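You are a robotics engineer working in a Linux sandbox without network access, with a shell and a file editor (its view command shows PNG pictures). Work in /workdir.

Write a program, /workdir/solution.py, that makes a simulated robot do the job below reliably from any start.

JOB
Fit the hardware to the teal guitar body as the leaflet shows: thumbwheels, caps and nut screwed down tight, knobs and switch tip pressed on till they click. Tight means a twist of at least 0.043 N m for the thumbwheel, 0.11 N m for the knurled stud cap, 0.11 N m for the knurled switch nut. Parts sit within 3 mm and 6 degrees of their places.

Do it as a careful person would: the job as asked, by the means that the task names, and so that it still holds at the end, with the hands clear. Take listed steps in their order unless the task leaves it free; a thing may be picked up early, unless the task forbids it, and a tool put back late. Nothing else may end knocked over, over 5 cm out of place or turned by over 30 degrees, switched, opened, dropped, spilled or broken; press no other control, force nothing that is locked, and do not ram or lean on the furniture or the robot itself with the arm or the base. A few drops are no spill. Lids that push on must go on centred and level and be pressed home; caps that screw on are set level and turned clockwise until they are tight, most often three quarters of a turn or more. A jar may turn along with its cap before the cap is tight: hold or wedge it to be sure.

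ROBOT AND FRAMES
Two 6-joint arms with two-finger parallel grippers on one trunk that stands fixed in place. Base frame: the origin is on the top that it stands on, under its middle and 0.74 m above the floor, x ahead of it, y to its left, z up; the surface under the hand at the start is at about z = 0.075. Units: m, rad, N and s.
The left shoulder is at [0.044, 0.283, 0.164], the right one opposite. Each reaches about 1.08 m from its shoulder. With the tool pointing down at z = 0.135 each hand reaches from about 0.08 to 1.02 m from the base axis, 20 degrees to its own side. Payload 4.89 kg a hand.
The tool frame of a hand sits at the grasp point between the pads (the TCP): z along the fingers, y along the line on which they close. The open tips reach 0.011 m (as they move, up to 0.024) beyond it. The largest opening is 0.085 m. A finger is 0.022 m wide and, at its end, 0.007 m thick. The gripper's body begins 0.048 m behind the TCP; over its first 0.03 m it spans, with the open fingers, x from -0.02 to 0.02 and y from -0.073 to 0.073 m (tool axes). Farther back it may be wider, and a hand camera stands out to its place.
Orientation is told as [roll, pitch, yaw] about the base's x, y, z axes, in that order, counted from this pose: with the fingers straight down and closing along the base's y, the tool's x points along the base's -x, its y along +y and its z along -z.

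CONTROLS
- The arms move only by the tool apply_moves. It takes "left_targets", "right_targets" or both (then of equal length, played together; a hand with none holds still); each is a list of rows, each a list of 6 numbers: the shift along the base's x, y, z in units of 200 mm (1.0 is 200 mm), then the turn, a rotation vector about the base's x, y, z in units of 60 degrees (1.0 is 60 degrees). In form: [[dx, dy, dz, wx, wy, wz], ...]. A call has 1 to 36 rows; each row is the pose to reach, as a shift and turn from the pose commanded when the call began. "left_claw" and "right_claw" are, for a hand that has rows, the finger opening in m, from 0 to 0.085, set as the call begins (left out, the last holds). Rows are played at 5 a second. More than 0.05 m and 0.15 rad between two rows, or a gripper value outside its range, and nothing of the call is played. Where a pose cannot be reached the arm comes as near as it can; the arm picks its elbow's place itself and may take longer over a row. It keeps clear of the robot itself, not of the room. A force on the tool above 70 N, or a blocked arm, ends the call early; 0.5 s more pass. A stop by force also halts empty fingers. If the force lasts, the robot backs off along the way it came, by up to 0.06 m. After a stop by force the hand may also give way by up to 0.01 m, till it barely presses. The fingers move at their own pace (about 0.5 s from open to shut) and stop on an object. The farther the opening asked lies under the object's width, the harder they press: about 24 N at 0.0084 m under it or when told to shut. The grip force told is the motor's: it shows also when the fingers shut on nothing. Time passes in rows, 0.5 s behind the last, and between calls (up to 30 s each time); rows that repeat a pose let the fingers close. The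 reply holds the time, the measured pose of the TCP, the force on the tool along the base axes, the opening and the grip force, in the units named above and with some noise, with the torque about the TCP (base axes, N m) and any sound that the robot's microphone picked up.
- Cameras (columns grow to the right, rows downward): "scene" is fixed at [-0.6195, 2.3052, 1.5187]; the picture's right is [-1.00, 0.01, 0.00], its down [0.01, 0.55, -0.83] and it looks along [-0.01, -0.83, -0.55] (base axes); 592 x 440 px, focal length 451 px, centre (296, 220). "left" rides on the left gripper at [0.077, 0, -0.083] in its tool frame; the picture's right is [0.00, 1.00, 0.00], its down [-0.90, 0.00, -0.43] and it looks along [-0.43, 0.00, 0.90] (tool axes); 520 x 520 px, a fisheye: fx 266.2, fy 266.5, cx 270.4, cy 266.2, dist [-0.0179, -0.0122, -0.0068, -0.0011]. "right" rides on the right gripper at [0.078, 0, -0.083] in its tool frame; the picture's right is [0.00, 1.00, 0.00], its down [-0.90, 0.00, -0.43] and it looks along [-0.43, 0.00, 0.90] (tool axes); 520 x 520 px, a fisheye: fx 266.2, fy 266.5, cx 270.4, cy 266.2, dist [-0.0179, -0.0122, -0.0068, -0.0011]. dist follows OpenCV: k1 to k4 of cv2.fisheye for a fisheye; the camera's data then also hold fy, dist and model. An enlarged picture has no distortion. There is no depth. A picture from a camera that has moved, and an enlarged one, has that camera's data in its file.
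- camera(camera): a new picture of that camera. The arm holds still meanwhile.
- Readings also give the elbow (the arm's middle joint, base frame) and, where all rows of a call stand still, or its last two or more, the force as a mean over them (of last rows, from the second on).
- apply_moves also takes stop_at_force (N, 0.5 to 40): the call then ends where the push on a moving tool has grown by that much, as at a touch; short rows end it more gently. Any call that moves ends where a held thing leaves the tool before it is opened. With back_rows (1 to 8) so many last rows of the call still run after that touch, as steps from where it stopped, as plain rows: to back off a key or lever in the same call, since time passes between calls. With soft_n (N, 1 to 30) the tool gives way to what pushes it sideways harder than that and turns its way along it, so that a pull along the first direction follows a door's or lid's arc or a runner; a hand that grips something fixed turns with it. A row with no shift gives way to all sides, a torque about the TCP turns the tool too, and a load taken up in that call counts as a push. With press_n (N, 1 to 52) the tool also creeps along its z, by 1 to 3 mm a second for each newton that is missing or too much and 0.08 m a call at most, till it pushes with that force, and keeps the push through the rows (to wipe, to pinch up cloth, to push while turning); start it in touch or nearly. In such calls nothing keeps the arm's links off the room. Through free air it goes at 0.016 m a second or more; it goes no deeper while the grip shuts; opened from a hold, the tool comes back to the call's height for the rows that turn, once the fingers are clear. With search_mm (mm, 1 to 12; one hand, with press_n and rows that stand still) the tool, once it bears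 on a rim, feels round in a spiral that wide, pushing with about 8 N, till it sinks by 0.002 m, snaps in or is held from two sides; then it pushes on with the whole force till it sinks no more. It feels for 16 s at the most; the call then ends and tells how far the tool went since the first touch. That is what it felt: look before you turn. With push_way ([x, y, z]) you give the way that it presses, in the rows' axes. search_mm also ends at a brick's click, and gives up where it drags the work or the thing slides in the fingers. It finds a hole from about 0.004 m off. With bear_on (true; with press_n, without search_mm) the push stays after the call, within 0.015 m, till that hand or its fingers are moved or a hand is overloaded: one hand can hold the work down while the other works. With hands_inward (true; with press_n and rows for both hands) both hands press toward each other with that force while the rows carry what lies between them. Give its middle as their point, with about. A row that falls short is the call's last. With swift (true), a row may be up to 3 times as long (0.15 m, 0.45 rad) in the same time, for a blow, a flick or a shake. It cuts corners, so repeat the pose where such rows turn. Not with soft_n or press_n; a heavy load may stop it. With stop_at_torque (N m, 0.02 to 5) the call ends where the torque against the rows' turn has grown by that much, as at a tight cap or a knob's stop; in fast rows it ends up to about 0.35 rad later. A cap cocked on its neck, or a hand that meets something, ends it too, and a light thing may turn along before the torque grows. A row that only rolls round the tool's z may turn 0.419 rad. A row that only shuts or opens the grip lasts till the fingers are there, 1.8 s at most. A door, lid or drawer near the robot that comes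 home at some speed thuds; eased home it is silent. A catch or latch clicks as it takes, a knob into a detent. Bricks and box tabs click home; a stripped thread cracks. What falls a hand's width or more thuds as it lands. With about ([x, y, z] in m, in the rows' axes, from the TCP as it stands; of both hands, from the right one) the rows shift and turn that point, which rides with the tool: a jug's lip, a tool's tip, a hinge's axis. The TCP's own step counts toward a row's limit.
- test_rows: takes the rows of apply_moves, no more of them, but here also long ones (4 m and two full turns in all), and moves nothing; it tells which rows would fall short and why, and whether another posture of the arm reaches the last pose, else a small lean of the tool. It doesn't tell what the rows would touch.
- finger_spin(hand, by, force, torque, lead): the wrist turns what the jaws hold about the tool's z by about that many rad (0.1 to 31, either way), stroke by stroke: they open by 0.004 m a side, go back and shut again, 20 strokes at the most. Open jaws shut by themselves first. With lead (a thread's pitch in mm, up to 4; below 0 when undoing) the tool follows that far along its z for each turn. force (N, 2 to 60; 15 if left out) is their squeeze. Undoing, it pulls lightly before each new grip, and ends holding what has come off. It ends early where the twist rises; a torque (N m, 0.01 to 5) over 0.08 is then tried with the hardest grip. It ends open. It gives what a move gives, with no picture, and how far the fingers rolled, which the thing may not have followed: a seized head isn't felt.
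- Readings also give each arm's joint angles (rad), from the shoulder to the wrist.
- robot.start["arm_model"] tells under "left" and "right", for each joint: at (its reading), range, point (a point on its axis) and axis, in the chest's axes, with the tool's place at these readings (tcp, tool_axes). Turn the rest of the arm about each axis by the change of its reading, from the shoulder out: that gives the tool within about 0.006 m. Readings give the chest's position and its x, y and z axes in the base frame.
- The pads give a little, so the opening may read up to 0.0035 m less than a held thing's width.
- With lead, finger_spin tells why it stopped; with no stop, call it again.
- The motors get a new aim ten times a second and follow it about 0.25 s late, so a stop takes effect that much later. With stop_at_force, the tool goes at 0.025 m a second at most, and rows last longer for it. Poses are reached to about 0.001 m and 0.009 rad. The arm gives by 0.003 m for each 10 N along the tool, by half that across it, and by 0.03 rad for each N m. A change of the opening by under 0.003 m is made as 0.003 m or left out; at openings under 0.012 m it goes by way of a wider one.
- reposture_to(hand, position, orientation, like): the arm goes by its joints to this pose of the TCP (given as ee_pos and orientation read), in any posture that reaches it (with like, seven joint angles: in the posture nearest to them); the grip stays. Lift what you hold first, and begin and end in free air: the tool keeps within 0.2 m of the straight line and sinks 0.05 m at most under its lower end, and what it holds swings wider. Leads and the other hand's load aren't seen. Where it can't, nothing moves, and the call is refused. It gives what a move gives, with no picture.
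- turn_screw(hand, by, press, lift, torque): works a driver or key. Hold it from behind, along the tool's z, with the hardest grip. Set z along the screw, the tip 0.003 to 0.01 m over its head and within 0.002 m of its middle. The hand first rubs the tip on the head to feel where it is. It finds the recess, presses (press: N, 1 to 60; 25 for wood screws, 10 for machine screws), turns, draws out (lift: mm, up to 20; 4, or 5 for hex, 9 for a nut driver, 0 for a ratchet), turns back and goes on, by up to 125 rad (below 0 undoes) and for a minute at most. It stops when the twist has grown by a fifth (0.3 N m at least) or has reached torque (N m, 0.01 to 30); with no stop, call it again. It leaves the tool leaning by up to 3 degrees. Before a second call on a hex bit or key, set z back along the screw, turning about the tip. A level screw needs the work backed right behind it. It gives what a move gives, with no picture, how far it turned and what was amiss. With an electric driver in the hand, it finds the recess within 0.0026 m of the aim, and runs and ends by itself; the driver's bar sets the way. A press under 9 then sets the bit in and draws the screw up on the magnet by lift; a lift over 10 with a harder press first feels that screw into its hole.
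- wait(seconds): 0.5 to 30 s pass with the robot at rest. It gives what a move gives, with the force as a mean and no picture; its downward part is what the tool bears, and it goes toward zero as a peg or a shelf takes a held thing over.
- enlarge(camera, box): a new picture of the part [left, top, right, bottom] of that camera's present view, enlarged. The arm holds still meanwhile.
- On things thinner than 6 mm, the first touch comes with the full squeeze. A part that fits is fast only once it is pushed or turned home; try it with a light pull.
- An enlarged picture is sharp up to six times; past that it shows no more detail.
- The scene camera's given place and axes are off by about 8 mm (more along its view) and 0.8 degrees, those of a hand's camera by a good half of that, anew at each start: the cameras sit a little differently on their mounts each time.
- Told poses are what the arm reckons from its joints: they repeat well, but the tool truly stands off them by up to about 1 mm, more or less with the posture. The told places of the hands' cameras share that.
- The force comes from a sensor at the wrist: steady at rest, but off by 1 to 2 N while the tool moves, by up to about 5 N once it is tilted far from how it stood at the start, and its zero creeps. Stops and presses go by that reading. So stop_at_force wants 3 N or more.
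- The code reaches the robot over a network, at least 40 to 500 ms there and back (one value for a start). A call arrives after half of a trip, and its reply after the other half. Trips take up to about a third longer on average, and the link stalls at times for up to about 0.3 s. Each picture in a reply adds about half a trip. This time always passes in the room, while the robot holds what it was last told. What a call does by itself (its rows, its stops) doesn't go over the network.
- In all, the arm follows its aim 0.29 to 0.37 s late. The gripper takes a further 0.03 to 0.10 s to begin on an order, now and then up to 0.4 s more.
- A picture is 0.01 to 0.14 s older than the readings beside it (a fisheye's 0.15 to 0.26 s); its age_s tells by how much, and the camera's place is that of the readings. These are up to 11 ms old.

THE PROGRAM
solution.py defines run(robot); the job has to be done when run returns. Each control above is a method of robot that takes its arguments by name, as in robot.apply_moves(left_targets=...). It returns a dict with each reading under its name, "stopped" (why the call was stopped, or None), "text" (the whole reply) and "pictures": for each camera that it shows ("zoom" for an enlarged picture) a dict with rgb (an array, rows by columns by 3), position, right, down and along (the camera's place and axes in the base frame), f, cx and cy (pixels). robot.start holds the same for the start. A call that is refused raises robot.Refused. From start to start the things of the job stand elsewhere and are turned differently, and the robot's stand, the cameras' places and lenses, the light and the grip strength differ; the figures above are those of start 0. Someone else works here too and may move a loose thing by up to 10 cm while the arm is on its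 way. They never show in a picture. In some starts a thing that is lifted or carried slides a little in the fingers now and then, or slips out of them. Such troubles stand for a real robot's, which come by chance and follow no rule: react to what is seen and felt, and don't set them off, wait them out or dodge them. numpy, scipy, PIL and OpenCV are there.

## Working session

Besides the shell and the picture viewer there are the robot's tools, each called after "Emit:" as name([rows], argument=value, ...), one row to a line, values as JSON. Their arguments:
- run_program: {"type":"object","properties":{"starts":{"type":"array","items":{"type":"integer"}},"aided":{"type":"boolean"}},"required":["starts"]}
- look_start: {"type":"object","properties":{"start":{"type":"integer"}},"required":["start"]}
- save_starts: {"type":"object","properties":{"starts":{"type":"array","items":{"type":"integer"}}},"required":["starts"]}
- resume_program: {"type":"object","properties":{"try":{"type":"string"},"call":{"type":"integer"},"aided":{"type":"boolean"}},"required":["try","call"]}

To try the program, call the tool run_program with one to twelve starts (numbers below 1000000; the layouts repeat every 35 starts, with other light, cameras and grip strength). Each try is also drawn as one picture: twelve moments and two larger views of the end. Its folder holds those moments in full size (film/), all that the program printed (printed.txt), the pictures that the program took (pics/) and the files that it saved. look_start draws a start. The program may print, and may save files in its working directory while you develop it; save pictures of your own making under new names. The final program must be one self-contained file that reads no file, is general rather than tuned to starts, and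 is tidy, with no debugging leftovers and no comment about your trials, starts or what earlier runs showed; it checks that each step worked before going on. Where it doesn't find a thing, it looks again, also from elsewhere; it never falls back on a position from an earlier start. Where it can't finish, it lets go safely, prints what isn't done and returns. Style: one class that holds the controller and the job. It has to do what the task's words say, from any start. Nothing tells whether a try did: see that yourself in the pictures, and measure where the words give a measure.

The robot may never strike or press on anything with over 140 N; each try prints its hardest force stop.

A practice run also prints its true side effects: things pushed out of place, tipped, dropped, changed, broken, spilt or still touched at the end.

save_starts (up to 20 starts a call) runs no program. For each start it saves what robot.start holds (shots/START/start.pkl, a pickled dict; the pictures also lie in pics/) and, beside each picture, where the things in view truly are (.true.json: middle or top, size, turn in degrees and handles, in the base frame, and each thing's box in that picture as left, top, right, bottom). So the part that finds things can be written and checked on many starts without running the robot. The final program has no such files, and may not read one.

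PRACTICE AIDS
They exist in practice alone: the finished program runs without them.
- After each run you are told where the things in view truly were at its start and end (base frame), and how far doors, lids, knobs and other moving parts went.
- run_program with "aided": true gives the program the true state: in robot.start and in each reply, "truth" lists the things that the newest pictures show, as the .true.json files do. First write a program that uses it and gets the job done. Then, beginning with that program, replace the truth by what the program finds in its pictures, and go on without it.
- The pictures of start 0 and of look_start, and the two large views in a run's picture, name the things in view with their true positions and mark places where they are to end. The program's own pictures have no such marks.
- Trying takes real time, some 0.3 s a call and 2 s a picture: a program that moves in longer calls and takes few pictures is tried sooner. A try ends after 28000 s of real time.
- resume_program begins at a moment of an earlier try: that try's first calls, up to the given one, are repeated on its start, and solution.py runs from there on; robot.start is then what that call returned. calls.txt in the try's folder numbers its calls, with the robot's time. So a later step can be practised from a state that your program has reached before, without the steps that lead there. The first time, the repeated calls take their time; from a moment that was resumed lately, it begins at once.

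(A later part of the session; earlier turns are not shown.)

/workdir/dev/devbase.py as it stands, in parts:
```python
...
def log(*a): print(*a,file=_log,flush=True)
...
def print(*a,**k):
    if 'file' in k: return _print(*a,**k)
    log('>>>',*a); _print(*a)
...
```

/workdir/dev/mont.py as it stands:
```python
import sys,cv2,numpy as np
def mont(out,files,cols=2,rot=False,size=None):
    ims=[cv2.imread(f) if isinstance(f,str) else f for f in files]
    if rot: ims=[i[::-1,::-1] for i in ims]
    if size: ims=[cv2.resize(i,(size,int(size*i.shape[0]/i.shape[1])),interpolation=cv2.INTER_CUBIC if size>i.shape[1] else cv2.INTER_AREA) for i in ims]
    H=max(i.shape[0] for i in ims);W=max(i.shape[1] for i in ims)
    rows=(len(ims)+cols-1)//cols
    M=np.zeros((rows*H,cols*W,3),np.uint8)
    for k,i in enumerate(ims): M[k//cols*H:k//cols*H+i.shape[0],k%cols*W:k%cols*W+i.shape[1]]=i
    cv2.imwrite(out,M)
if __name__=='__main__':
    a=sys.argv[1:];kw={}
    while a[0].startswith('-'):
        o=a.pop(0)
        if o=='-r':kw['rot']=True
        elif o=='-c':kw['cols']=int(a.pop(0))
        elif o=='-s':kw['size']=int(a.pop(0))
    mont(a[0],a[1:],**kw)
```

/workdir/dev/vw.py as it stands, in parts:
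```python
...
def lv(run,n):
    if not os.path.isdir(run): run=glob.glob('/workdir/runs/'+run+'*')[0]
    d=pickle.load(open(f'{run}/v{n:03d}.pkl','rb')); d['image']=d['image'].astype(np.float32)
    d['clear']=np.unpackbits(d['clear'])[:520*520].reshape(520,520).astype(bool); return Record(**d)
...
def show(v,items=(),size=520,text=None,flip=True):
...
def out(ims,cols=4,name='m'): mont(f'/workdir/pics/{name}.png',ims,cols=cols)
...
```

Emit:
run_program(starts=[0,2,3,16])

```text
start 0: the program ran to its end; ended at 1355 s after 672 calls; force stops 0; side effects: none; picture: runs/017_start0/film.png
truly, at the start (base frame, m): black pickup middle [0.215, 0.44, 0.013], turned 68.0 degrees; pickup ring middle [0.477, 0.458, 0.004], turned 74.0 degrees; silver pickup middle [0.589, 0.342, 0.013], turned 129.0 degrees; pickup ring middle [0.438, 0.347, 0.004], turned -140.0 degrees; saddle bridge middle [0.235, 0.267, 0.007], turned -88.0 degrees; tailpiece middle [0.151, 0.082, 0.008], turned 93.0 degrees; round switch plate middle [0.511, -0.26, 0.018], turned -105.0 degrees; thumbwheel middle [0.569, -0.276, 0.02], turned -105.0 degrees; knurled stud cap middle [0.4, -0.269, 0.006], turned 9.0 degrees; thumbwheel middle [0.553, -0.334, 0.02], turned -105.0 degrees; knurled stud cap middle [0.237, 0.041, 0.006], turned -17.0 degrees; knurled switch nut middle [0.495, -0.318, 0.02], turned -105.0 degrees; switch tip middle [0.158, -0.152, 0.005], turned 130.0 degrees; gold control knob middle [0.38, -0.222, 0.008], turned -37.0 degrees; gold control knob middle [0.231, -0.099, 0.008], turned -31.0 degrees; black control knob middle [0.269, -0.239, 0.008], turned 102.0 degrees
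truly, at the end (base frame, m): black pickup middle [0.448, -0.029, 0.043], turned 89.0 degrees; pickup ring middle [0.448, -0.029, 0.046], turned 89.0 degrees; silver pickup middle [0.449, 0.066, 0.043], turned -90.0 degrees; pickup ring middle [0.449, 0.065, 0.046], turned -90.0 degrees; saddle bridge middle [0.235, 0.267, 0.007], turned -88.0 degrees; tailpiece middle [0.151, 0.082, 0.008], turned 93.0 degrees; round switch plate middle [0.53, -0.092, 0.043], turned -85.0 degrees; thumbwheel middle [0.569, -0.276, 0.02], turned -105.0 degrees; knurled stud cap middle [0.4, -0.269, 0.006], turned 9.0 degrees; thumbwheel middle [0.553, -0.334, 0.02], turned -105.0 degrees; knurled stud cap middle [0.237, 0.041, 0.006], turned -17.0 degrees; knurled switch nut middle [0.53, -0.091, 0.047], turned -57.0 degrees; switch tip middle [0.2, -0.178, 0.005], turned -88.0 degrees; gold control knob middle [0.359, 0.08, 0.053], turned -9.0 degrees; gold control knob middle [0.331, 0.128, 0.053], turned -16.0 degrees; black control knob middle [0.382, 0.222, 0.053], turned 138.0 degrees
Trying again: the pickup ring is not where it was seen.
Trying again: the switch nut is not on its site.
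Trying again: the switch nut is not on its site.
SKIP no switch nut is to be seen
Trying again: the switch tip is not where it was seen.
Trying again: the switch tip is not where it was seen.
Trying again: the switch tip is not where it was seen.
Trying again: the fingers did not get round the switch tip.
SKIP the switch tip could not be fitted
Trying again: the black knob is not where it was seen.
Not done: switch nut, switch tip.

start 2: the program ran to its end; ended at 1458 s after 761 calls; force stops 0; side effects: none; picture: runs/017_start2/film.png
truly, at the start (base frame, m): black pickup middle [0.421, 0.377, 0.013], turned -53.0 degrees; pickup ring middle [0.461, 0.476, 0.004], turned 130.0 degrees; silver pickup middle [0.546, 0.373, 0.013], turned -84.0 degrees; pickup ring middle [0.219, 0.248, 0.004], turned 167.0 degrees; saddle bridge middle [0.226, 0.086, 0.007], turned 175.0 degrees; tailpiece middle [0.306, 0.436, 0.008], turned -155.0 degrees; round switch plate middle [0.513, -0.226, 0.018], turned -101.0 degrees; thumbwheel middle [0.572, -0.237, 0.02], turned -101.0 degrees; knurled stud cap middle [0.242, -0.179, 0.006], turned 130.0 degrees; thumbwheel middle [0.56, -0.296, 0.02], turned -101.0 degrees; knurled stud cap middle [0.427, -0.32, 0.006], turned 103.0 degrees; knurled switch nut middle [0.502, -0.285, 0.02], turned -101.0 degrees; switch tip middle [0.172, -0.115, 0.005], turned -52.0 degrees; gold control knob middle [0.26, -0.409, 0.008], turned 50.0 degrees; gold control knob middle [0.598, -0.363, 0.008], turned -99.0 degrees; black control knob middle [0.246, -0.068, 0.008], turned -178.0 degrees
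truly, at the end (base frame, m): black pickup middle [0.447, -0.029, 0.043], turned -90.0 degrees; pickup ring middle [0.447, -0.03, 0.046], turned 90.0 degrees; silver pickup middle [0.448, 0.065, 0.043], turned -91.0 degrees; pickup ring middle [0.448, 0.064, 0.046], turned -90.0 degrees; saddle bridge middle [0.226, 0.086, 0.007], turned 175.0 degrees; tailpiece middle [0.306, 0.436, 0.008], turned -155.0 degrees; round switch plate middle [0.528, -0.092, 0.043], turned -80.0 degrees; thumbwheel middle [0.572, -0.237, 0.02], turned -101.0 degrees; knurled stud cap middle [0.242, -0.179, 0.006], turned 130.0 degrees; thumbwheel middle [0.56, -0.296, 0.02], turned -101.0 degrees; knurled stud cap middle [0.427, -0.32, 0.006], turned 103.0 degrees; knurled switch nut middle [0.528, -0.092, 0.047], turned -24.0 degrees; switch tip middle [0.412, -0.204, 0.008], turned 58.0 degrees; gold control knob middle [0.359, 0.08, 0.053], turned 5.0 degrees; gold control knob middle [0.331, 0.129, 0.053], turned 148.0 degrees; black control knob middle [0.354, 0.176, 0.053], turned -171.0 degrees
Trying again: the switch nut is not on its site.
Trying again: the switch nut is not on its site.
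SKIP no switch nut is to be seen
Trying again: the switch tip slipped out of the fingers.
Trying again: the fingers did not get round the switch tip.
Trying again: the switch tip does not go onto its site.
Trying again: the switch tip does not go onto its site.
SKIP the switch tip could not be fitted
Not done: switch nut, switch tip.

start 3: the program ran to its end; ended at 1432 s after 599 calls; force stops 0; side effects: none; picture: runs/017_start3/film.png
truly, at the start (base frame, m): black pickup middle [0.448, 0.465, 0.013], turned 72.0 degrees; pickup ring middle [0.211, 0.307, 0.004], turned -157.0 degrees; silver pickup middle [0.591, 0.331, 0.013], turned 172.0 degrees; pickup ring middle [0.462, 0.343, 0.004], turned -120.0 degrees; saddle bridge middle [0.2, 0.467, 0.007], turned 144.0 degrees; tailpiece middle [0.329, 0.345, 0.008], turned 101.0 degrees; round switch plate middle [0.466, -0.282, 0.018], turned -74.0 degrees; thumbwheel middle [0.524, -0.265, 0.02], turned -74.0 degrees; knurled stud cap middle [0.337, -0.303, 0.006], turned 91.0 degrees; thumbwheel middle [0.541, -0.323, 0.02], turned -74.0 degrees; knurled stud cap middle [0.363, -0.194, 0.006], turned -171.0 degrees; knurled switch nut middle [0.483, -0.34, 0.02], turned -74.0 degrees; switch tip middle [0.219, -0.169, 0.005], turned -86.0 degrees; gold control knob middle [0.32, -0.209, 0.008], turned 172.0 degrees; gold control knob middle [0.388, -0.318, 0.008], turned 140.0 degrees; black control knob middle [0.379, -0.267, 0.008], turned -153.0 degrees
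truly, at the end (base frame, m): black pickup middle [0.448, -0.029, 0.043], turned 90.0 degrees; pickup ring middle [0.447, -0.029, 0.046], turned -90.0 degrees; silver pickup middle [0.449, 0.066, 0.043], turned 90.0 degrees; pickup ring middle [0.449, 0.065, 0.046], turned -90.0 degrees; saddle bridge middle [0.2, 0.467, 0.007], turned 144.0 degrees; tailpiece middle [0.329, 0.345, 0.008], turned 101.0 degrees; round switch plate middle [0.53, -0.091, 0.043], turned -53.0 degrees; thumbwheel middle [0.524, -0.265, 0.02], turned -74.0 degrees; knurled stud cap middle [0.337, -0.303, 0.006], turned 91.0 degrees; thumbwheel middle [0.541, -0.323, 0.02], turned -74.0 degrees; knurled stud cap middle [0.363, -0.194, 0.006], turned -171.0 degrees; knurled switch nut middle [0.53, -0.091, 0.047], turned 24.0 degrees; switch tip middle [0.219, -0.169, 0.005], turned -86.0 degrees; gold control knob middle [0.359, 0.08, 0.053], turned -160.0 degrees; gold control knob middle [0.331, 0.128, 0.053], turned -169.0 degrees; black control knob middle [0.382, 0.222, 0.053], turned -100.0 degrees
Trying again: the fingers did not get round the black pickup.
Trying again: the switch nut is not on its site.
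Trying again: the switch nut is not on its site.
SKIP no switch nut is to be seen
Trying again: the fingers did not get round the switch tip.
Trying again: the switch tip is not where it was seen.
Trying again: the switch tip is not where it was seen.
Trying again: the fingers did not get round the switch tip.
SKIP the switch tip could not be fitted
Not done: switch nut, switch tip.

start 16: the program ran to its end; ended at 1043 s after 535 calls; force stops 0; side effects: none; picture: runs/017_start16/film.png
truly, at the start (base frame, m): black pickup middle [0.237, 0.655, 0.013], turned -117.0 degrees; pickup ring middle [0.183, 0.491, 0.004], turned 86.0 degrees; silver pickup middle [0.554, 0.579, 0.013], turned -71.0 degrees; pickup ring middle [0.45, 0.697, 0.004], turned -74.0 degrees; saddle bridge middle [0.202, 0.357, 0.007], turned 111.0 degrees; tailpiece middle [0.404, 0.565, 0.008], turned 16.0 degrees; round switch plate middle [0.519, -0.023, 0.018], turned -92.0 degrees; thumbwheel middle [0.579, -0.025, 0.02], turned -92.0 degrees; knurled stud cap middle [0.17, 0.051, 0.006], turned 16.0 degrees; thumbwheel middle [0.577, -0.085, 0.02], turned -92.0 degrees; knurled stud cap middle [0.397, -0.09, 0.006], turned 72.0 degrees; knurled switch nut middle [0.517, -0.083, 0.02], turned -92.0 degrees; switch tip middle [0.39, -0.035, 0.005], turned -106.0 degrees; gold control knob middle [0.583, -0.155, 0.008], turned 104.0 degrees; gold control knob middle [0.401, 0.005, 0.008], turned 22.0 degrees; black control knob middle [0.467, -0.17, 0.008], turned -2.0 degrees
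truly, at the end (base frame, m): black pickup middle [0.449, 0.171, 0.043], turned 90.0 degrees; pickup ring middle [0.45, 0.171, 0.046], turned 90.0 degrees; silver pickup middle [0.449, 0.265, 0.043], turned -90.0 degrees; pickup ring middle [0.449, 0.265, 0.046], turned -90.0 degrees; saddle bridge middle [0.202, 0.357, 0.007], turned 111.0 degrees; tailpiece middle [0.404, 0.565, 0.008], turned 16.0 degrees; round switch plate middle [0.531, 0.109, 0.043], turned -91.0 degrees; thumbwheel middle [0.579, -0.025, 0.02], turned -92.0 degrees; knurled stud cap middle [0.17, 0.051, 0.006], turned 16.0 degrees; thumbwheel middle [0.577, -0.085, 0.02], turned -92.0 degrees; knurled stud cap middle [0.397, -0.09, 0.006], turned 72.0 degrees; knurled switch nut middle [0.531, 0.109, 0.047], turned -87.0 degrees; switch tip middle [0.319, -0.035, 0.008], turned 170.0 degrees; gold control knob middle [0.332, 0.328, 0.053], turned 85.0 degrees; gold control knob middle [0.36, 0.28, 0.053], turned 42.0 degrees; black control knob middle [0.467, -0.17, 0.008], turned -2.0 degrees
Trying again: the switch tip does not go onto its site.
Trying again: the switch tip does not go onto its site.
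Trying again: the switch tip does not go onto its site.
Trying again: the switch tip does not go onto its site.
SKIP the switch tip could not be fitted
Trying again: there is no way to take the black knob.
Trying again: there is no way to take the black knob.
Trying again: there is no way to take the black knob.
Trying again: there is no way to take the black knob.
SKIP the black knob could not be fitted
Not done: switch tip, black knob.
```

```bash
cd /workdir; cat > dev/lg.py <<'E'
import sys,re,glob
run=glob.glob('/workdir/runs/'+sys.argv[1])[0]; ks=sys.argv[2].split(',') if len(sys.argv)>2 else None
t=open(run+'/log.txt').read()
for b in re.split(r'\n(?=== STEP)',t):
    m=re.match(r'== STEP (\d+)',b)
    if ks and not (m and m.group(1) in ks): continue
    for l in b.split('\n'):
        if l.startswith('    ') and ';' in l and ' c' not in l[:60] and '|' not in l:
            if len(sys.argv)>3: print('   ',[x for x in l.split(';') if sys.argv[3] in x])
            continue
        l=re.sub(r'\s+',' ',l).replace("{'stop_at_force': ",'{').replace('stopped in row','STOP').replace(' hand): force',')').replace('stopped: the twist at the wrist rose to the torque asked for','TIGHT').replace('fingers rolled','rolled').replace('[ ','[').replace(' ]',']').replace(' r[0. 0. 0.]','').replace('-0. ','0 ').replace('0. ','0 ')
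        l=re.sub(r' r\[-?0 -?0 -?0\.\]','',l); l=re.sub(r' \[-?\d\.\d+, -?\d\.\d+, -?\d\.\d+\] F',' F',l); l=re.sub(r'shelf 0.*','',l); l=re.sub(r' cpu [\d.]+','',l); l=re.sub(r' Tz \S+','',l)
        print(l[:210])
E
python3 dev/lg.py 017_start16 10,11,12 tip | head -95
```

```text
== STEP 10 switch plate call 195 t301
 go right [519.1 -23.1 37.4] y0.63 t0.00 gap 46 room 12.9 tests 2 
 sight v46 switch plate upright True [519.4 -23.1 17.4] d [0.3 -0.] q ['1.00']
 {5} goal [519.4 -23.1 37.4] c204 t320 [519.3 -22.9 36.8] F [0.0, 0.0, 0.1] gap 45.9 g0 | 
 shut goal [519.4 -23.1 37.4] c205 t321 [519.3 -22.9 36.9] F [-0.1, 0.0, 0.4] gap 33.5 g40 | 
 held v47 [0.4 0 19.5] d [-0.2 -0.3 -0.] q0.96
 {14} goal [519.4 -23.1 53.4] c207 t323 [519.3 -23. 53.5] F [-1.0, 0.2, -0.3] gap 33.5 g40 | 
 go right [532.4 110.3 65.5] y0.65 t0.00 gap 41 room 3.3 tests 1 
 held v48 [0.3 0 19.6] d [0 0 -0.1] q1.00
 site v49 [532.4 109.8 42.] r[0 0 -89.8] d [0.3 -0.3] coarse [0.3 -0.3] q0.96
 {4} goal [532.6 110 63.5] c215 t339 [532.9 109.9 65.4] F [-0.6, 0.0, 0.9] gap 33.5 g40 | STOP 28 (right)
 held v50 [0.3 0 19.6] d [0 0 -0.] q0.90
 go right [532.4 109.8 66.] y0.65 t0.00 gap 41 room 3.8 tests 1 
 inspect v51 [-0.4 0.5 0.2] q0.87
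== STEP 11 switch nut call 224 t349
 go right [517. -83.4 40.5] y0.31 t0.00 gap 31 room 14.2 tests 1 
 sight v52 switch nut upright True [517.1 -83.6 17.4] d [0.1 -0.2] q ['0.91']
 {5} goal [517.1 -83.6 40.5] c230 t361 [516.9 -83.6 40.7] F [-0.6, 0.0, 0.5] gap 31.3 g0 | 
 shut goal [517.1 -83.6 40.5] c231 t362 [516.9 -83.6 40.7] F [-0.7, 0.0, 0.2] gap 18.9 g39 | 
 held v53 [-0.6 0 23.3] d [-0.1 0.3 0.] q0.86
 {14} goal [517.1 -83.6 56.5] c233 t365 [516.9 -83.6 56.4] F [0.1, 0.2, -0.7] gap 18.9 g40 | 
 go right [532. 109.4 72.8] y0.65 t0.00 gap 26 room 7.1 tests 1 
 held v54 [-0.6 0 23.3] d [0.1 0 0.] q0.84
 site v55 [532.6 109.9 42.] r[0 0 -89.8] d [0.2 0.1] coarse [0.2 0.1] q0.89
 {4} goal [532.2 109.6 70.8] c241 t378 [531.7 109.5 73.8] F [0.4, -0.1, 0.1] gap 18.4 g40 | STOP 19 (right)
 held v56 [-0.6 0.1 23.3] d [0 0 0.] q0.78
 go right [532.6 109.9 69.1] y0.65 t0.00 gap 26 room 3.5 tests 1 
 inspect v57 [-0.1 -0.2 7.5] q0.94
 {5} goal [532.6 109.9 74.1] c250 t390 [532.5 109.7 74.5] F [0.0, 0.0, -0.1] gap 26.5 g0 | 
 spin 3.0 tq 0.150 f15 c251 t450 [531.6 109.5 71.4] F [-0.4, 0.5, -0.7] gap 28.4 g0 | rolled: 18.326 strokes: 7
 inspect v58 [-0.1 -0.4 6.5] q0.83
 {5} goal [532.6 109.9 73.1] c256 t461 [532.8 109.5 72.7] F [-0.2, 0.1, 0.2] gap 28.4 g0 | 
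 spin 3.0 tq 0.150 f15 c257 t520 [531.5 109.2 69.5] F [-0.1, 1.0, -0.2] gap 28.4 g0 | rolled: 18.326 strokes: 7
 inspect v59 [-0.3 -0.6 3.6] q0.87
 {5} goal [532.6 109.9 71.2] c262 t531 [532.7 109.4 71.] F [-0.1, 0.1, 0.1] gap 28.4 g0 | 
 spin 2.1 tq 0.150 f15 c263 t544 [530.6 109.7 71.] F [0.3, 0.3, 0.2] gap 28.4 g0 | rolled: 1.082 strokes: 3 TIGHT
 inspect v60 [0.7 -1.1 1.9] q0.87
 {5} goal [532.6 109.9 69.7] c267 t552 [532.7 109.5 69.6] F [-0.3, 0.0, 0.9] gap 28.4 g0 | 
 spin 0.6 tq 0.150 f60 c268 t564 [532.4 110 69.8] F [-0.2, -0.2, 0.2] gap 28.9 g0 | rolled: 0.017 strokes: 2 TIGHT
 inspect v61 [0.1 -0.1 0.7] q0.84
 inspect v62 [0 -0.1 -0.3] q0.83
== STEP 12 switch tip call 273 t569
 go right [389.2 -35.5 24.9] y1.22 t0.00 gap 22 room 20.1 tests 1 
 sight v63 switch tip lying True [390 -34.7 0.] r[0 0 164.5] d [0.8 0.8] q ['1.00', '0.42']
 {5} goal [390 -34.7 24.9] c279 t579 [390.2 -34.7 25.4] F [-0.2, 0.6, 0.2] gap 21.6 g0 | 
 shut goal [390 -34.7 24.9] c280 t581 [390.2 -34.7 25.4] F [-0.2, 0.2, 0.3] gap 10.0 g40 | 
 held v64 [-0.5 -0.2 25.4] d [-0.4 -0.5 0.] r[0 0 -0.7] q0.95
 {14} goal [390 -34.7 40.9] c282 t583 [390 -34.8 41.3] F [-0.5, 0.5, -0.2] gap 10.0 g40 | 
 put_down
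 go right [277.8 -20.2 22.3] y2.29 t1.05 gap 17 room 30.0 tests 4 ["right hand would fall short: row 10, 11 (row 10: the arm would meet the robot's body; short by 0.005 m and 0.175 rad; another posture of the a
 {3.5} goal [289.8 -33.7 23.4] c291 t599 [289.7 -33.5 25.1] F [-0.1, 0.7, 0.8] gap 10.0 g40 | STOP 15 (right)
 go right [277.8 -20.2 22.3] y2.29 t1.05 gap 22 room 30.0 tests 1 
 sight v65 switch tip lying True [286.7 -35.5 0.] r[0 0 42.] d [-3.3 -1.4] q ['0.99', '0.69']
 go right [274.3 -21.8 22.3] y2.30 t1.05 gap 22 room 30.0 tests 1 
 sight v66 switch tip lying True [286.8 -35.9 0.] r[0 0 42.] d [0.1 -0.4] q ['0.99', '0.59']
 {5} goal [274.4 -22.2 22.3] c304 t621 [274.4 -21.8 22.8] F [-1.4, 0.8, 2.1] gap 21.9 g0 | 
 shut goal [274.4 -22.2 22.3] c305 t623 [274.5 -21.8 22.8] F [-1.2, 0.7, 2.4] gap 9.7 g40 | 
 held v67 [-10.2 0 28.1] d [0.3 -0.6 0.] r[0 0 -2.1] q0.80
 {14} goal [274.4 -22.2 38.3] c307 t625 [274.3 -21.9 38.3] F [-1.6, 1.0, 1.8] gap 9.7 g40 | 
 put_down
 go right [248. -17.2 27.] y0.83 t-0.52 gap 17 room 30.0 tests 1 
 {3.5} goal [248. -17.2 25.] c313 t640 [247.8 -16.8 27.4] F [0.0, -0.5, 1.8] gap 9.7 g40 | STOP 15 (right)
 go right [260 -4.1 28.2] y0.83 t0.00 gap 22 room 30.0 tests 1 
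 sight v68 switch tip upright True [259.3 -3.3 0.] d [-0.7 0.8] q ['0.99', '0.54', '0.98']
 {5} goal [259.3 -3.3 28.2] c321 t655 [259.1 -3.2 28.2] F [-0.3, 0.7, -0.1] gap 22.4 g0 | 
 shut goal [259.3 -3.3 28.2] c322 t657 [259.1 -3.1 28.2] F [-0.5, 0.3, 0.3] gap 9.7 g40 | 
 held v69 [-0.1 0 28.2] d [-0.2 0.1 0.] q0.98
 {14} goal [259.3 -3.3 44.2] c324 t660 [259. -3.3 43.5] F [-0.4, 0.2, -0.3] gap 9.7 g40 | 
 go right [532.5 109.9 84.2] y0.65 t0.00 gap 17 room 4.5 tests 1 
 held v70 [-0.1 0 28.2] d [0 0 0.] q0.95
 site v71 [531.5 109.4 42.] r[0 0 -89.8] d [-1.1 -0.6] coarse [-1.1 -0.6] q0.99
 {4} goal [531.4 109.4 82.2] c332 t671 [531.4 109.4 91.7] F [-0.6, 0.1, 0.3] gap 9.7 g40 | STOP 7 (right)
 {'press_n': 7, 'search_mm': 3, 'push_way': [0, 0, -1]} goal [531.4 109.4 91.7] c333 t678 [531.3 108.6 87.9] F [0.2, 0.4, 0.5] gap 9.7 g40 | the right tool went since the first touch: [-0.0003, -0.0007, -0.0016
>>> Trying again: the switch tip does not go onto its site.
 go right [531.4 109.4 84.2] y0.65 t0.00 gap 17 room 4.5 tests 1 
 held v72 [-0.2 0 28.2] d [0 0.1 0.] q0.81
 site v73 [531.1 109. 42.] r[0 0 -89.8] d [-0.4 -0.3] coarse [-0.4 -0.3] q0.99
 {4} goal [531.1 109. 82.2] c341 t688 [531.2 109.3 89.7] F [0.2, 0.2, 1.5] gap 9.7 g40 | STOP 10 (right)
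 {'press_n': 7, 'search_mm': 3, 'push_way': [0, 0, -1]} goal [531.1 109. 89.7] c342 t696 [532. 109.6 87.6] F [0.6, 1.2, 0.9] gap 9.7 g39 | the right tool went since the first touch: [0.0006, 0.0004, -0.002] STO
>>> Trying again: the switch tip does not go onto its site.
 put_down
 go right [289.9 25. 28.2] y0.83 t0.00 gap 17 room 30.0 tests 1 
 {3.5} goal [289.9 25. 26.2] c348 t709 [289.8 25.1 28.2] F [-0.2, 0.0, 0.7] gap 9.7 g40 | STOP 14 (right)
 go right [290 25. 28.2] y0.52 t0.00 gap 22 room 30.0 tests 1 
 sight v74 switch tip flipped True [288.3 23.6 0.] d [-1.7 -1.4] q ['0.59', '0.97']
 go right [308.3 17.1 22.3] y-0.31 t1.05 gap 22 room 14.2 tests 7 ["right hand would fall short: row 4, 5, 6, 7 (row 4: the arm would meet the robot's body; short by 0.004 m and 0.14 rad; no clear posture reach
 sight v75 switch tip upright True [289.1 23.7 0.] d [0.8 0.1] q ['1.00', '0.98']
 go right [289.1 23.7 28.2] y0.94 t0.00 gap 22 room 30.0 tests 1 
 sight v76 switch tip upright True [289. 23.8 0.] d [-0.1 0.1] q ['0.99', '0.53', '0.98']
 {5} goal [289. 23.8 28.2] c370 t742 [289.1 23.6 28.2] F [-0.2, 0.0, 0.3] gap 21.9 g0 | 
 shut goal [289. 23.8 28.2] c371 t744 [289.1 23.6 28.3] F [-0.1, -0.2, 0.4] gap 10.0 g40 | 
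 held v77 [-0.4 -0.1 28.3] d [0.2 0.3 0.] q1.00
 {14} goal [289. 23.8 44.2] c373 t747 [288.6 23.4 44.1] F [-0.4, 0.1, -1.0] gap 10.0 g40 | 
 go right [530.8 108.9 84.3] y0.65 t0.00 gap 17 room 4.6 tests 1 
 held v78 [-0.4 -0.1 28.3] d [0 0 0.] q0.96
```

```bash
cd /workdir && grep -h -B1 "press_n" runs/017_start*/log.txt | sed 's/.*goal//' | cut -c1-330; for s in 0 2 3; do echo "--- $s"; python3 dev/lg.py 017_start$s 11 zzz | grep -E "spin|inspect|STOP|>>>|body"; done
```

```text
 [382.6 222.   72.3] c655 t1319 [382.9 222.5  82.6] [-0.004, -0.007, 0.599] F [-0.3, 0.4, 0.2] Tz 0.01 gap 24.4 g24 | stopped in row 7 (right hand): force
 [382.6 222.   82.6] c656 t1326 [382.8 222.2  74.1] [0.002, -0.014, 0.599] F [-0.5, 0.5, 1.2] Tz 0.01 gap 24.4 g24 | the right tool went since the first touch: [-0.0002, -0.0003, 0.0002] stopped in row 3 (right hand): it sank and bears again, or is held from two sides; the commanded pose is now the measured one
--
 [531.4 109.4  82.2] c332 t671 [531.4 109.4  91.7] [-0.004, 0.004, 0.655] F [-0.6, 0.1, 0.3] Tz -0.03 gap 9.7 g40 | stopped in row 7 (right hand): force
 [531.4 109.4  91.7] c333 t678 [531.3 108.6  87.9] [0.007, -0.014, 0.653] F [0.2, 0.4, 0.5] Tz -0.04 gap 9.7 g40 | the right tool went since the first touch: [-0.0003, -0.0007, -0.0016] stopped in row 3 (right hand): it sank and bears again, or is held from two sides; the commanded pose is now the measured one
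--
 [531.1 109.   82.2] c341 t688 [531.2 109.3  89.7] [0.0, 0.003, 0.653] F [0.2, 0.2, 1.5] Tz -0.03 gap 9.7 g40 | stopped in row 10 (right hand): force
 [531.1 109.   89.7] c342 t696 [532.  109.6  87.6] [0.0, 0.011, 0.653] F [0.6, 1.2, 0.9] Tz -0.03 gap 9.7 g39 | the right tool went since the first touch: [0.0006, 0.0004, -0.002] stopped in row 3 (right hand): it sank and bears again, or is held from two sides; the commanded pose is now the measured one
--
 [530.9 108.6  82.3] c381 t758 [530.9 109.2  92. ] [-0.002, 0.002, 0.653] F [0.3, 1.1, 0.5] Tz -0.02 gap 10.0 g40 | stopped in row 7 (right hand): force
 [530.9 108.6  92. ] c382 t765 [531.2 108.8  88.4] [0.01, -0.007, 0.654] F [-0.2, 1.5, 1.2] Tz -0.04 gap 9.7 g39 | the right tool went since the first touch: [0.0004, -0.0001, -0.001] stopped in row 3 (right hand): it sank and bears again, or is held from two sides; the commanded pose is now the measured one
--
 [530.7 108.9  82.3] c390 t775 [531.4 109.4  90.4] [-0.003, 0.004, 0.34] F [0.7, 0.8, 0.9] Tz -0.04 gap 9.7 g40 | stopped in row 9 (right hand): force
 [530.7 108.9  90.4] c391 t782 [531.3 108.6  88. ] [0.012, 0.002, 0.344] F [-0.1, 1.2, 1.1] Tz -0.03 gap 9.7 g40 | the right tool went since the first touch: [0.0002, -0.0007, -0.0016] stopped in row 3 (right hand): it sank and bears again, or is held from two sides; the commanded pose is now the measured one
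--
 [331.5 328.5  73.1] c473 t933 [331.6 329.2  84.3] [0.0, 0.009, -0.833] F [-0.7, 0.2, 0.4] Tz -0.02 gap 24.3 g40 | stopped in row 8 (right hand): force
 [331.5 328.5  84.3] c474 t938 [332.2 328.   74.4] [0.004, 0.011, -0.833] F [-1.2, 0.1, 0.8] Tz -0.03 gap 24.3 g40 | the right tool went since the first touch: [0.0005, -0.0013, -0.0097] stopped in row 3 (right hand): it sank and bears again, or is held from two sides; the commanded pose is now the measured one
--
 [354.3 375.7  72.7] c517 t992 [354.6 376.6  83.7] [0.005, -0.005, -0.516] F [-0.5, 0.5, 0.7] Tz -0.03 gap 24.8 g40 | stopped in row 8 (right hand): force
 [354.3 375.7  83.7] c518 t997 [354.6 375.   74. ] [0.016, -0.003, -0.517] F [-0.5, 0.1, 1.8] Tz -0.02 gap 24.8 g40 | the right tool went since the first touch: [0.0, -0.0015, -0.0097] stopped in row 3 (right hand): it sank and bears again, or is held from two sides; the commanded pose is now the measured one
--
 [529.6 -90.9  82.3] c579 t1132 [529.8 -90.7  91.8] [-0.005, 0.012, 1.009] F [0.7, 0.5, 0.0] Tz -0.02 gap 9.5 g31 | stopped in row 7 (right hand): force
 [529.6 -90.9  91.8] c580 t1139 [528.9 -91.7  88. ] [-0.004, 0.001, 1.011] F [-1.8, -2.4, 1.0] Tz -0.01 gap 9.5 g32 | the right tool went since the first touch: [-0.0007, -0.0013, -0.0018] stopped in row 3 (right hand): it sank and bears again, or is held from two sides; the commanded pose is now the measured one
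--
 [529.  -91.   82.3] c588 t1149 [529.4 -89.9  92.3] [0.0, 0.003, 1.319] F [0.4, 0.5, 0.9] Tz -0.01 gap 9.5 g32 | stopped in row 7 (right hand): force
 [529.  -91.   92.3] c589 t1156 [528. -92.  88.] [-0.004, 0.0, 1.317] F [1.0, 0.2, 1.2] Tz -0.01 gap 9.5 g32 | the right tool went since the first touch: [-0.0014, -0.0021, -0.0044] stopped in row 3 (right hand): it sank and bears again, or is held from two sides; the commanded pose is now the measured one
--- 0
 {4} goal [531.5 -90 70.7] c263 t452 [531.1 -90.4 73.6] F [-0.9, 0.1, 1.0] gap 18.5 g24 | STOP 20 (right)
 inspect v59 [0.2 0.2 7.3] q0.97
 spin 3.0 tq 0.150 f15 c273 t528 [531.3 -90.8 70.9] F [0.1, -0.3, 0.6] gap 28.9 g0 | rolled: 18.326 strokes: 7
 inspect v60 [0 -0.3 7.] q0.94
 spin 3.0 tq 0.150 f15 c279 t602 [531.3 -90.4 71.4] F [-0.3, 0.5, -0.4] gap 28.9 g0 | rolled: 18.326 strokes: 7
 inspect v61 [0.1 -0.2 4.4] q0.87
 spin 2.9 tq 0.150 f15 c285 t630 [531.2 -90.4 75.7] F [0.1, 0.7, 0.0] gap 6.8 g24 | rolled: 0.646 strokes: 1 stopped: the grip shut on nothing
 inspect v62 [0 0 3.8] q0.52
 spin 2.3 tq 0.150 f15 c290 t648 [532.2 -90.4 71.2] F [-0.7, -0.1, -0.5] gap 28.9 g0 | rolled: 0.0 strokes: 2 TIGHT
 inspect v63 [-0.1 0.1 3.1] q0.49
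>>> Trying again: the switch nut is not on its site.
 inspect v66 [-0.2 0 3.4] q0.43
>>> Trying again: the switch nut is not on its site.
body True [448.8 65.7 42.3] r[0 0.1 -90.5] q0.82
body True [448.8 65.3 42.4] r[0.1 -0.3 -90.6] q0.85
body True [449.3 65.7 42.] r[0 0.1 -90.4] q0.88
>>> SKIP no switch nut is to be seen
--- 2
 {4} goal [531.6 -90.2 70.8] c216 t318 [531.6 -90.3 74.] F [0.2, 0.2, 0.6] gap 18.5 g32 | STOP 19 (right)
 inspect v52 [0 -0.1 8.1] q0.94
 spin 3.0 tq 0.150 f15 c226 t389 [531.3 -90.7 72.6] F [0.0, 0.3, -0.2] gap 28.3 g0 | rolled: 18.326 strokes: 7
 inspect v53 [0 -0.3 6.6] q0.93
 spin 3.0 tq 0.150 f15 c232 t460 [530.3 -90.6 68.9] F [0.5, 0.3, 0.3] gap 28.3 g0 | rolled: 18.326 strokes: 7
 inspect v54 [-0.2 -0.5 3.8] q0.93
 spin 2.3 tq 0.150 f15 c238 t532 [529.1 -91.4 75.1] F [0.5, 0.3, 0.3] gap 13.2 g0 | rolled: 9.913 strokes: 8
 inspect v55 [-0.3 -0.1 1.5] q0.45
>>> Trying again: the switch nut is not on its site.
 inspect v58 [0.2 0 3.] q0.43
>>> Trying again: the switch nut is not on its site.
body True [448.5 65. 42.4] r[0.1 0 -90.8] q0.69
body True [448.3 64.9 42.3] r[0.1 -0.1 -90.6] q0.68
body True [448.8 65.3 42.2] r[0 0.1 -90.6] q0.77
>>> SKIP no switch nut is to be seen
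--- 3
 {4} goal [532.2 -90.4 71.] c233 t449 [531.9 -90.4 74.3] F [-0.6, 0.5, 0.4] gap 18.4 g34 | STOP 19 (right)
 inspect v55 [-0.1 0.1 8.1] q0.87
 spin 3.0 tq 0.150 f15 c243 t527 [532.1 -90.9 71.9] F [0.0, 0.4, 0.3] gap 28.3 g0 | rolled: 18.326 strokes: 7
 inspect v56 [0.1 0 5.7] q0.91
 spin 3.0 tq 0.150 f15 c249 t602 [531.3 -90.8 68.7] F [-1.4, 0.1, 0.0] gap 28.3 g0 | rolled: 18.326 strokes: 7
 inspect v57 [-0.1 -0.3 3.1] q0.90
 spin 1.6 tq 0.150 f15 c255 t666 [530.8 -91.4 74.7] F [-0.6, 0.9, 0.0] gap 13.2 g0 | rolled: 10.297 strokes: 7
 inspect v58 [1. -0.7 1.3] q0.87
 spin 0.6 tq 0.150 f60 c260 t701 [530.7 -91.1 69.1] F [-0.8, 0.9, -0.3] gap 28.3 g0 | rolled: 2.635 strokes: 4 TIGHT
 inspect v59 [0.2 0.2 3.] q0.43
>>> Trying again: the switch nut is not on its site.
 inspect v62 [0 -0.1 5.2] q0.39
>>> Trying again: the switch nut is not on its site.
body True [448.9 65.2 42.] r[0 0.2 -90.4] q0.75
body True [449.1 65.1 42.2] r[0 0.1 -90.4] q0.79
body True [449. 65.4 42.6] r[-0.1 0 -90.4] q0.82
>>> SKIP no switch nut is to be seen
```

```bash
cd /workdir && for s in 0 2 3; do echo "--- $s"; python3 dev/lg.py 017_start$s 12 tip | grep -vE "^body|^stock" | head -32 | cut -c1-150; done
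```

```text
--- 0
== STEP 12 switch tip call 450 t917
 go right [158.4 -152.5 24.9] y2.27 t0.00 gap 22 room 30.0 tests 7 ["right hand would fall short: row 4, 5, 6, 7 (row 4: the arm would meet the robot'
 sight v99 switch tip lying True [157.2 -152. 0.] r[0 0 39.8] d [-1.2 0.5] q ['0.97', '0.73']
 {5} goal [157.2 -152. 24.9] c462 t961 [157.2 -152.4 25.4] F [-0.7, 0.3, -0.8] gap 22.0 g0 | 
 shut goal [157.2 -152. 24.9] c463 t962 [157.2 -152.4 25.3] F [-0.5, 0.2, -0.7] gap 10.0 g24 | 
 held v100 [-0.4 0.4 25.3] d [-0.6 0.1 0.] r[0 0 0.6] q0.87
 {14} goal [157.2 -152. 40.9] c465 t965 [157.3 -152.3 41.2] F [-0.3, 0.2, -0.7] gap 10.0 g24 | 
 put_down
 go right [218.5 -173.2 22.3] y0.06 t1.05 gap 17 room 10.5 tests 1 
 {3.5} goal [199.6 -174.7 23.3] c471 t981 [199.9 -174.3 25.4] F [0.0, 0.5, 0.4] gap 10.0 g24 | STOP 16 (right)
 go right [218.5 -173.2 22.3] y0.06 t1.05 gap 22 room 9.8 tests 1 
 sight v101 switch tip lying False [200 -174.3 0.] r[0 0 -86.8] d [0 0.] q ['0.45']
    [' switch tip/flipped [ 495 -318    5] 0.77']
>>> Trying again: the switch tip is not where it was seen.
 go right [501.9 -298.3 27.3] y1.26 t1.05 gap 22 room 2.9 tests 1 
 sight v104 switch tip flipped False [495.4 -318.2 5.] d [0 0.] q ['0.48']
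    [' switch tip/lying [ 196 -177    0] 0.34']
>>> Trying again: the switch tip is not where it was seen.
 go right [196.8 -177.9 24.9] y0.00 t0.00 gap 22 room 30.0 tests 5 ["right hand would fall short: row 7, 8 (row 7: the arm would meet the robot's body
 sight v107 switch tip lying True [200.1 -177.9 0.] r[0 0 -88.] d [3.4 -0.] q ['0.99']
 go right [218.6 -177.3 22.3] y0.04 t1.05 gap 22 room 25.1 tests 1 
 sight v108 switch tip lying False [200.1 -177.9 0.] r[0 0 -88.] d [0 0.] q ['0.45']
    [' switch tip/flipped [ 494 -318    5] 0.66']
>>> Trying again: the switch tip is not where it was seen.
 go right [494.9 -297.4 27.3] y1.57 t1.05 gap 22 room 2.9 tests 4 ["right hand would fall short: row 5, 6, 7 (row 5: the arm would meet the robot's bo
 sight v111 switch tip flipped True [495.1 -318.8 5.] d [0.1 -0.4] q ['0.62']
 {5} goal [495.1 -297.8 27.3] c526 t1086 [495.4 -297.1 29.6] F [0.2, -2.2, 1.8] gap 21.6 g0 | STOP 11 (right)
    [' switch tip/lying [ 199 -177    0] 0.21']
>>> Trying again: the fingers did not get round the switch tip.
>>> SKIP the switch tip could not be fitted
--- 2
== STEP 12 switch tip call 398 t772
 go right [181.6 -129.1 22.3] y-0.87 t1.05 gap 22 room 18.3 tests 1 
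 sight v91 switch tip lying True [171.6 -115.2 0.] r[0 0 -141.8] d [1.9 -0.3] q ['1.00', '0.75']
 {5} goal [183. -129.7 22.3] c404 t812 [182.8 -130 22.1] F [-1.4, -1.3, -2.2] gap 22.1 g0 | 
 shut goal [183. -129.7 22.3] c405 t814 [182.8 -130 22.] F [-1.5, -0.9, -2.5] gap 10.1 g32 | 
 held v92 [-10 0.3 26.8] d [0.1 0.3 0.] r[0 0 -1.6] q0.95
 {14} goal [183. -129.7 38.3] c407 t816 [182.6 -130 38.5] F [-1.3, -1.1, -3.3] gap 10.1 g32 | 
 put_down
 go right [303.4 -201. 27.] y-0.24 t-0.52 gap 17 room 30.0 tests 1 
 {3.5} goal [303.4 -201. 25.] c413 t830 [303.4 -201.2 26.4] F [0.1, 1.4, 1.4] gap 10.1 g31 | STOP 16 (right)
 go right [320 -204.7 28.2] y0.39 t0.00 gap 22 room 30.0 tests 1 
 sight v93 switch tip lying True [320.2 -204.8 0.] r[0 0 -66.2] d [0.2 -0.1] q ['0.55']
 go right [320.2 -204.8 24.9] y0.42 t0.00 gap 22 room 30.0 tests 1 
 sight v94 switch tip lying True [320.2 -204.9 0.] r[0 0 -67.4] d [0 -0.1] q ['0.59']
 {5} goal [320.2 -204.9 24.9] c425 t849 [319.8 -205. 25.] F [0.5, 0.2, 1.0] gap 21.6 g0 | 
 shut goal [320.2 -204.9 24.9] c426 t851 [319.8 -205. 25.] F [0.6, 0.2, 1.2] gap 10.1 g32 | 
 held v95 [-2. 0.5 25.] d [-0.4 1.6 0.] r[0 0 -0.9] q0.67
 {14} goal [320.2 -204.9 40.9] c428 t853 [319.8 -205.1 40.8] F [0.4, 0.2, -0.4] gap 10.1 g32 | 
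 put_down
 go right [337.9 -209.4 22.3] y-0.26 t1.05 gap 17 room 10.9 tests 1 
 {3.5} goal [318. -204.6 23.] c434 t865 [317.8 -204.4 25.2] F [0.6, 0.3, 1.2] gap 10.1 g32 | STOP 15 (right)
 go right [337.9 -209.4 22.3] y-0.26 t1.05 gap 22 room 10.3 tests 1 
 sight v96 switch tip flipped True [319. -204.6 0.] d [-1. 0.1] q ['0.98']
 go right [339. -211.1 22.3] y-0.31 t1.05 gap 22 room 8.3 tests 1 
 sight v97 switch tip flipped True [319.1 -204.7 0.] d [0.1 -0.1] q ['0.98']
 {5} goal [339.1 -211.2 22.3] c446 t886 [338.9 -211.4 21.7] F [0.5, -1.7, -2.4] gap 22.1 g0 | 
 shut goal [339.1 -211.2 22.3] c447 t887 [339. -211.4 21.8] F [0.7, -1.7, -2.0] gap 8.4 g31 | 
 held v98 [-8.4 1.6 29.4] d [-1.2 -0.4 0.] q0.64
 {14} goal [339.1 -211.2 38.3] c449 t889 [339. -211.3 38.2] F [1.0, -1.9, -3.1] gap 8.4 g32 | 
 LOST c450 t890 [388.3 -227.3 71.] F [0.3, -2.0, -2.9] gap 0.0 g26 | STOP 5 (right hand): the held thing left the tool; the commanded pose is now the 
    [' switch tip/lying [ 296 -225    0] 0.56']
>>> Trying again: the switch tip slipped out of the fingers.
--- 3
== STEP 12 switch tip call 420 t1009
 go right [473.1 -263.1 27.3] y1.26 t1.05 gap 22 room 2.9 tests 1 
 sight v95 switch tip flipped True [466.3 -283.2 5.] d [-0.3 -0.1] q ['0.56']
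 {5} goal [472.8 -263.2 27.3] c426 t1051 [472.7 -263.4 40.6] F [-4.5, 1.3, -0.3] gap 22.3 g0 | STOP 5 (right)
    [' switch tip/flipped [ 483 -340    5] 0.75']
>>> Trying again: the fingers did not get round the switch tip.
 go right [489.8 -320.8 27.3] y1.26 t1.05 gap 22 room 2.9 tests 1 
 sight v98 switch tip flipped False [483.3 -340.8 5.] d [0 0.] q ['0.48']
    [' switch tip/flipped [ 483 -340    5] 0.64']
>>> Trying again: the switch tip is not where it was seen.
 go right [476.8 -320.4 27.3] y1.88 t1.05 gap 22 room 2.9 tests 1 
 sight v101 switch tip flipped False [483.3 -340.3 5.] d [0 0.] q ['0.50']
    [' switch tip/flipped [ 466 -282    5] 0.56']
>>> Trying again: the switch tip is not where it was seen.
 go right [472.8 -262.6 27.3] y1.26 t1.05 gap 22 room 2.9 tests 1 
 sight v104 switch tip flipped True [466.2 -283. 5.] d [-0.1 -0.4] q ['0.58']
 {5} goal [472.7 -263. 27.3] c466 t1151 [472.5 -262.7 40.8] F [-4.1, 1.6, -1.6] gap 22.3 g0 | STOP 5 (right)
    [' switch tip/lying [ 219 -168    0] 0.54']
>>> Trying again: the fingers did not get round the switch tip.
>>> SKIP the switch tip could not be fitted
```

```bash
cd /workdir/dev && python3 - <<'E'
from vw import *
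ims=[]
for r,ns in (('017_start0',(99,101,107,108,104)),('017_start2',(91,93,95,96,98)),('017_start16',(65,67,68,74,77))):
    for n in ns: ims.append(show(lv(r,n),size=300))
out(ims,5)
E
```

```text
(no output)
```

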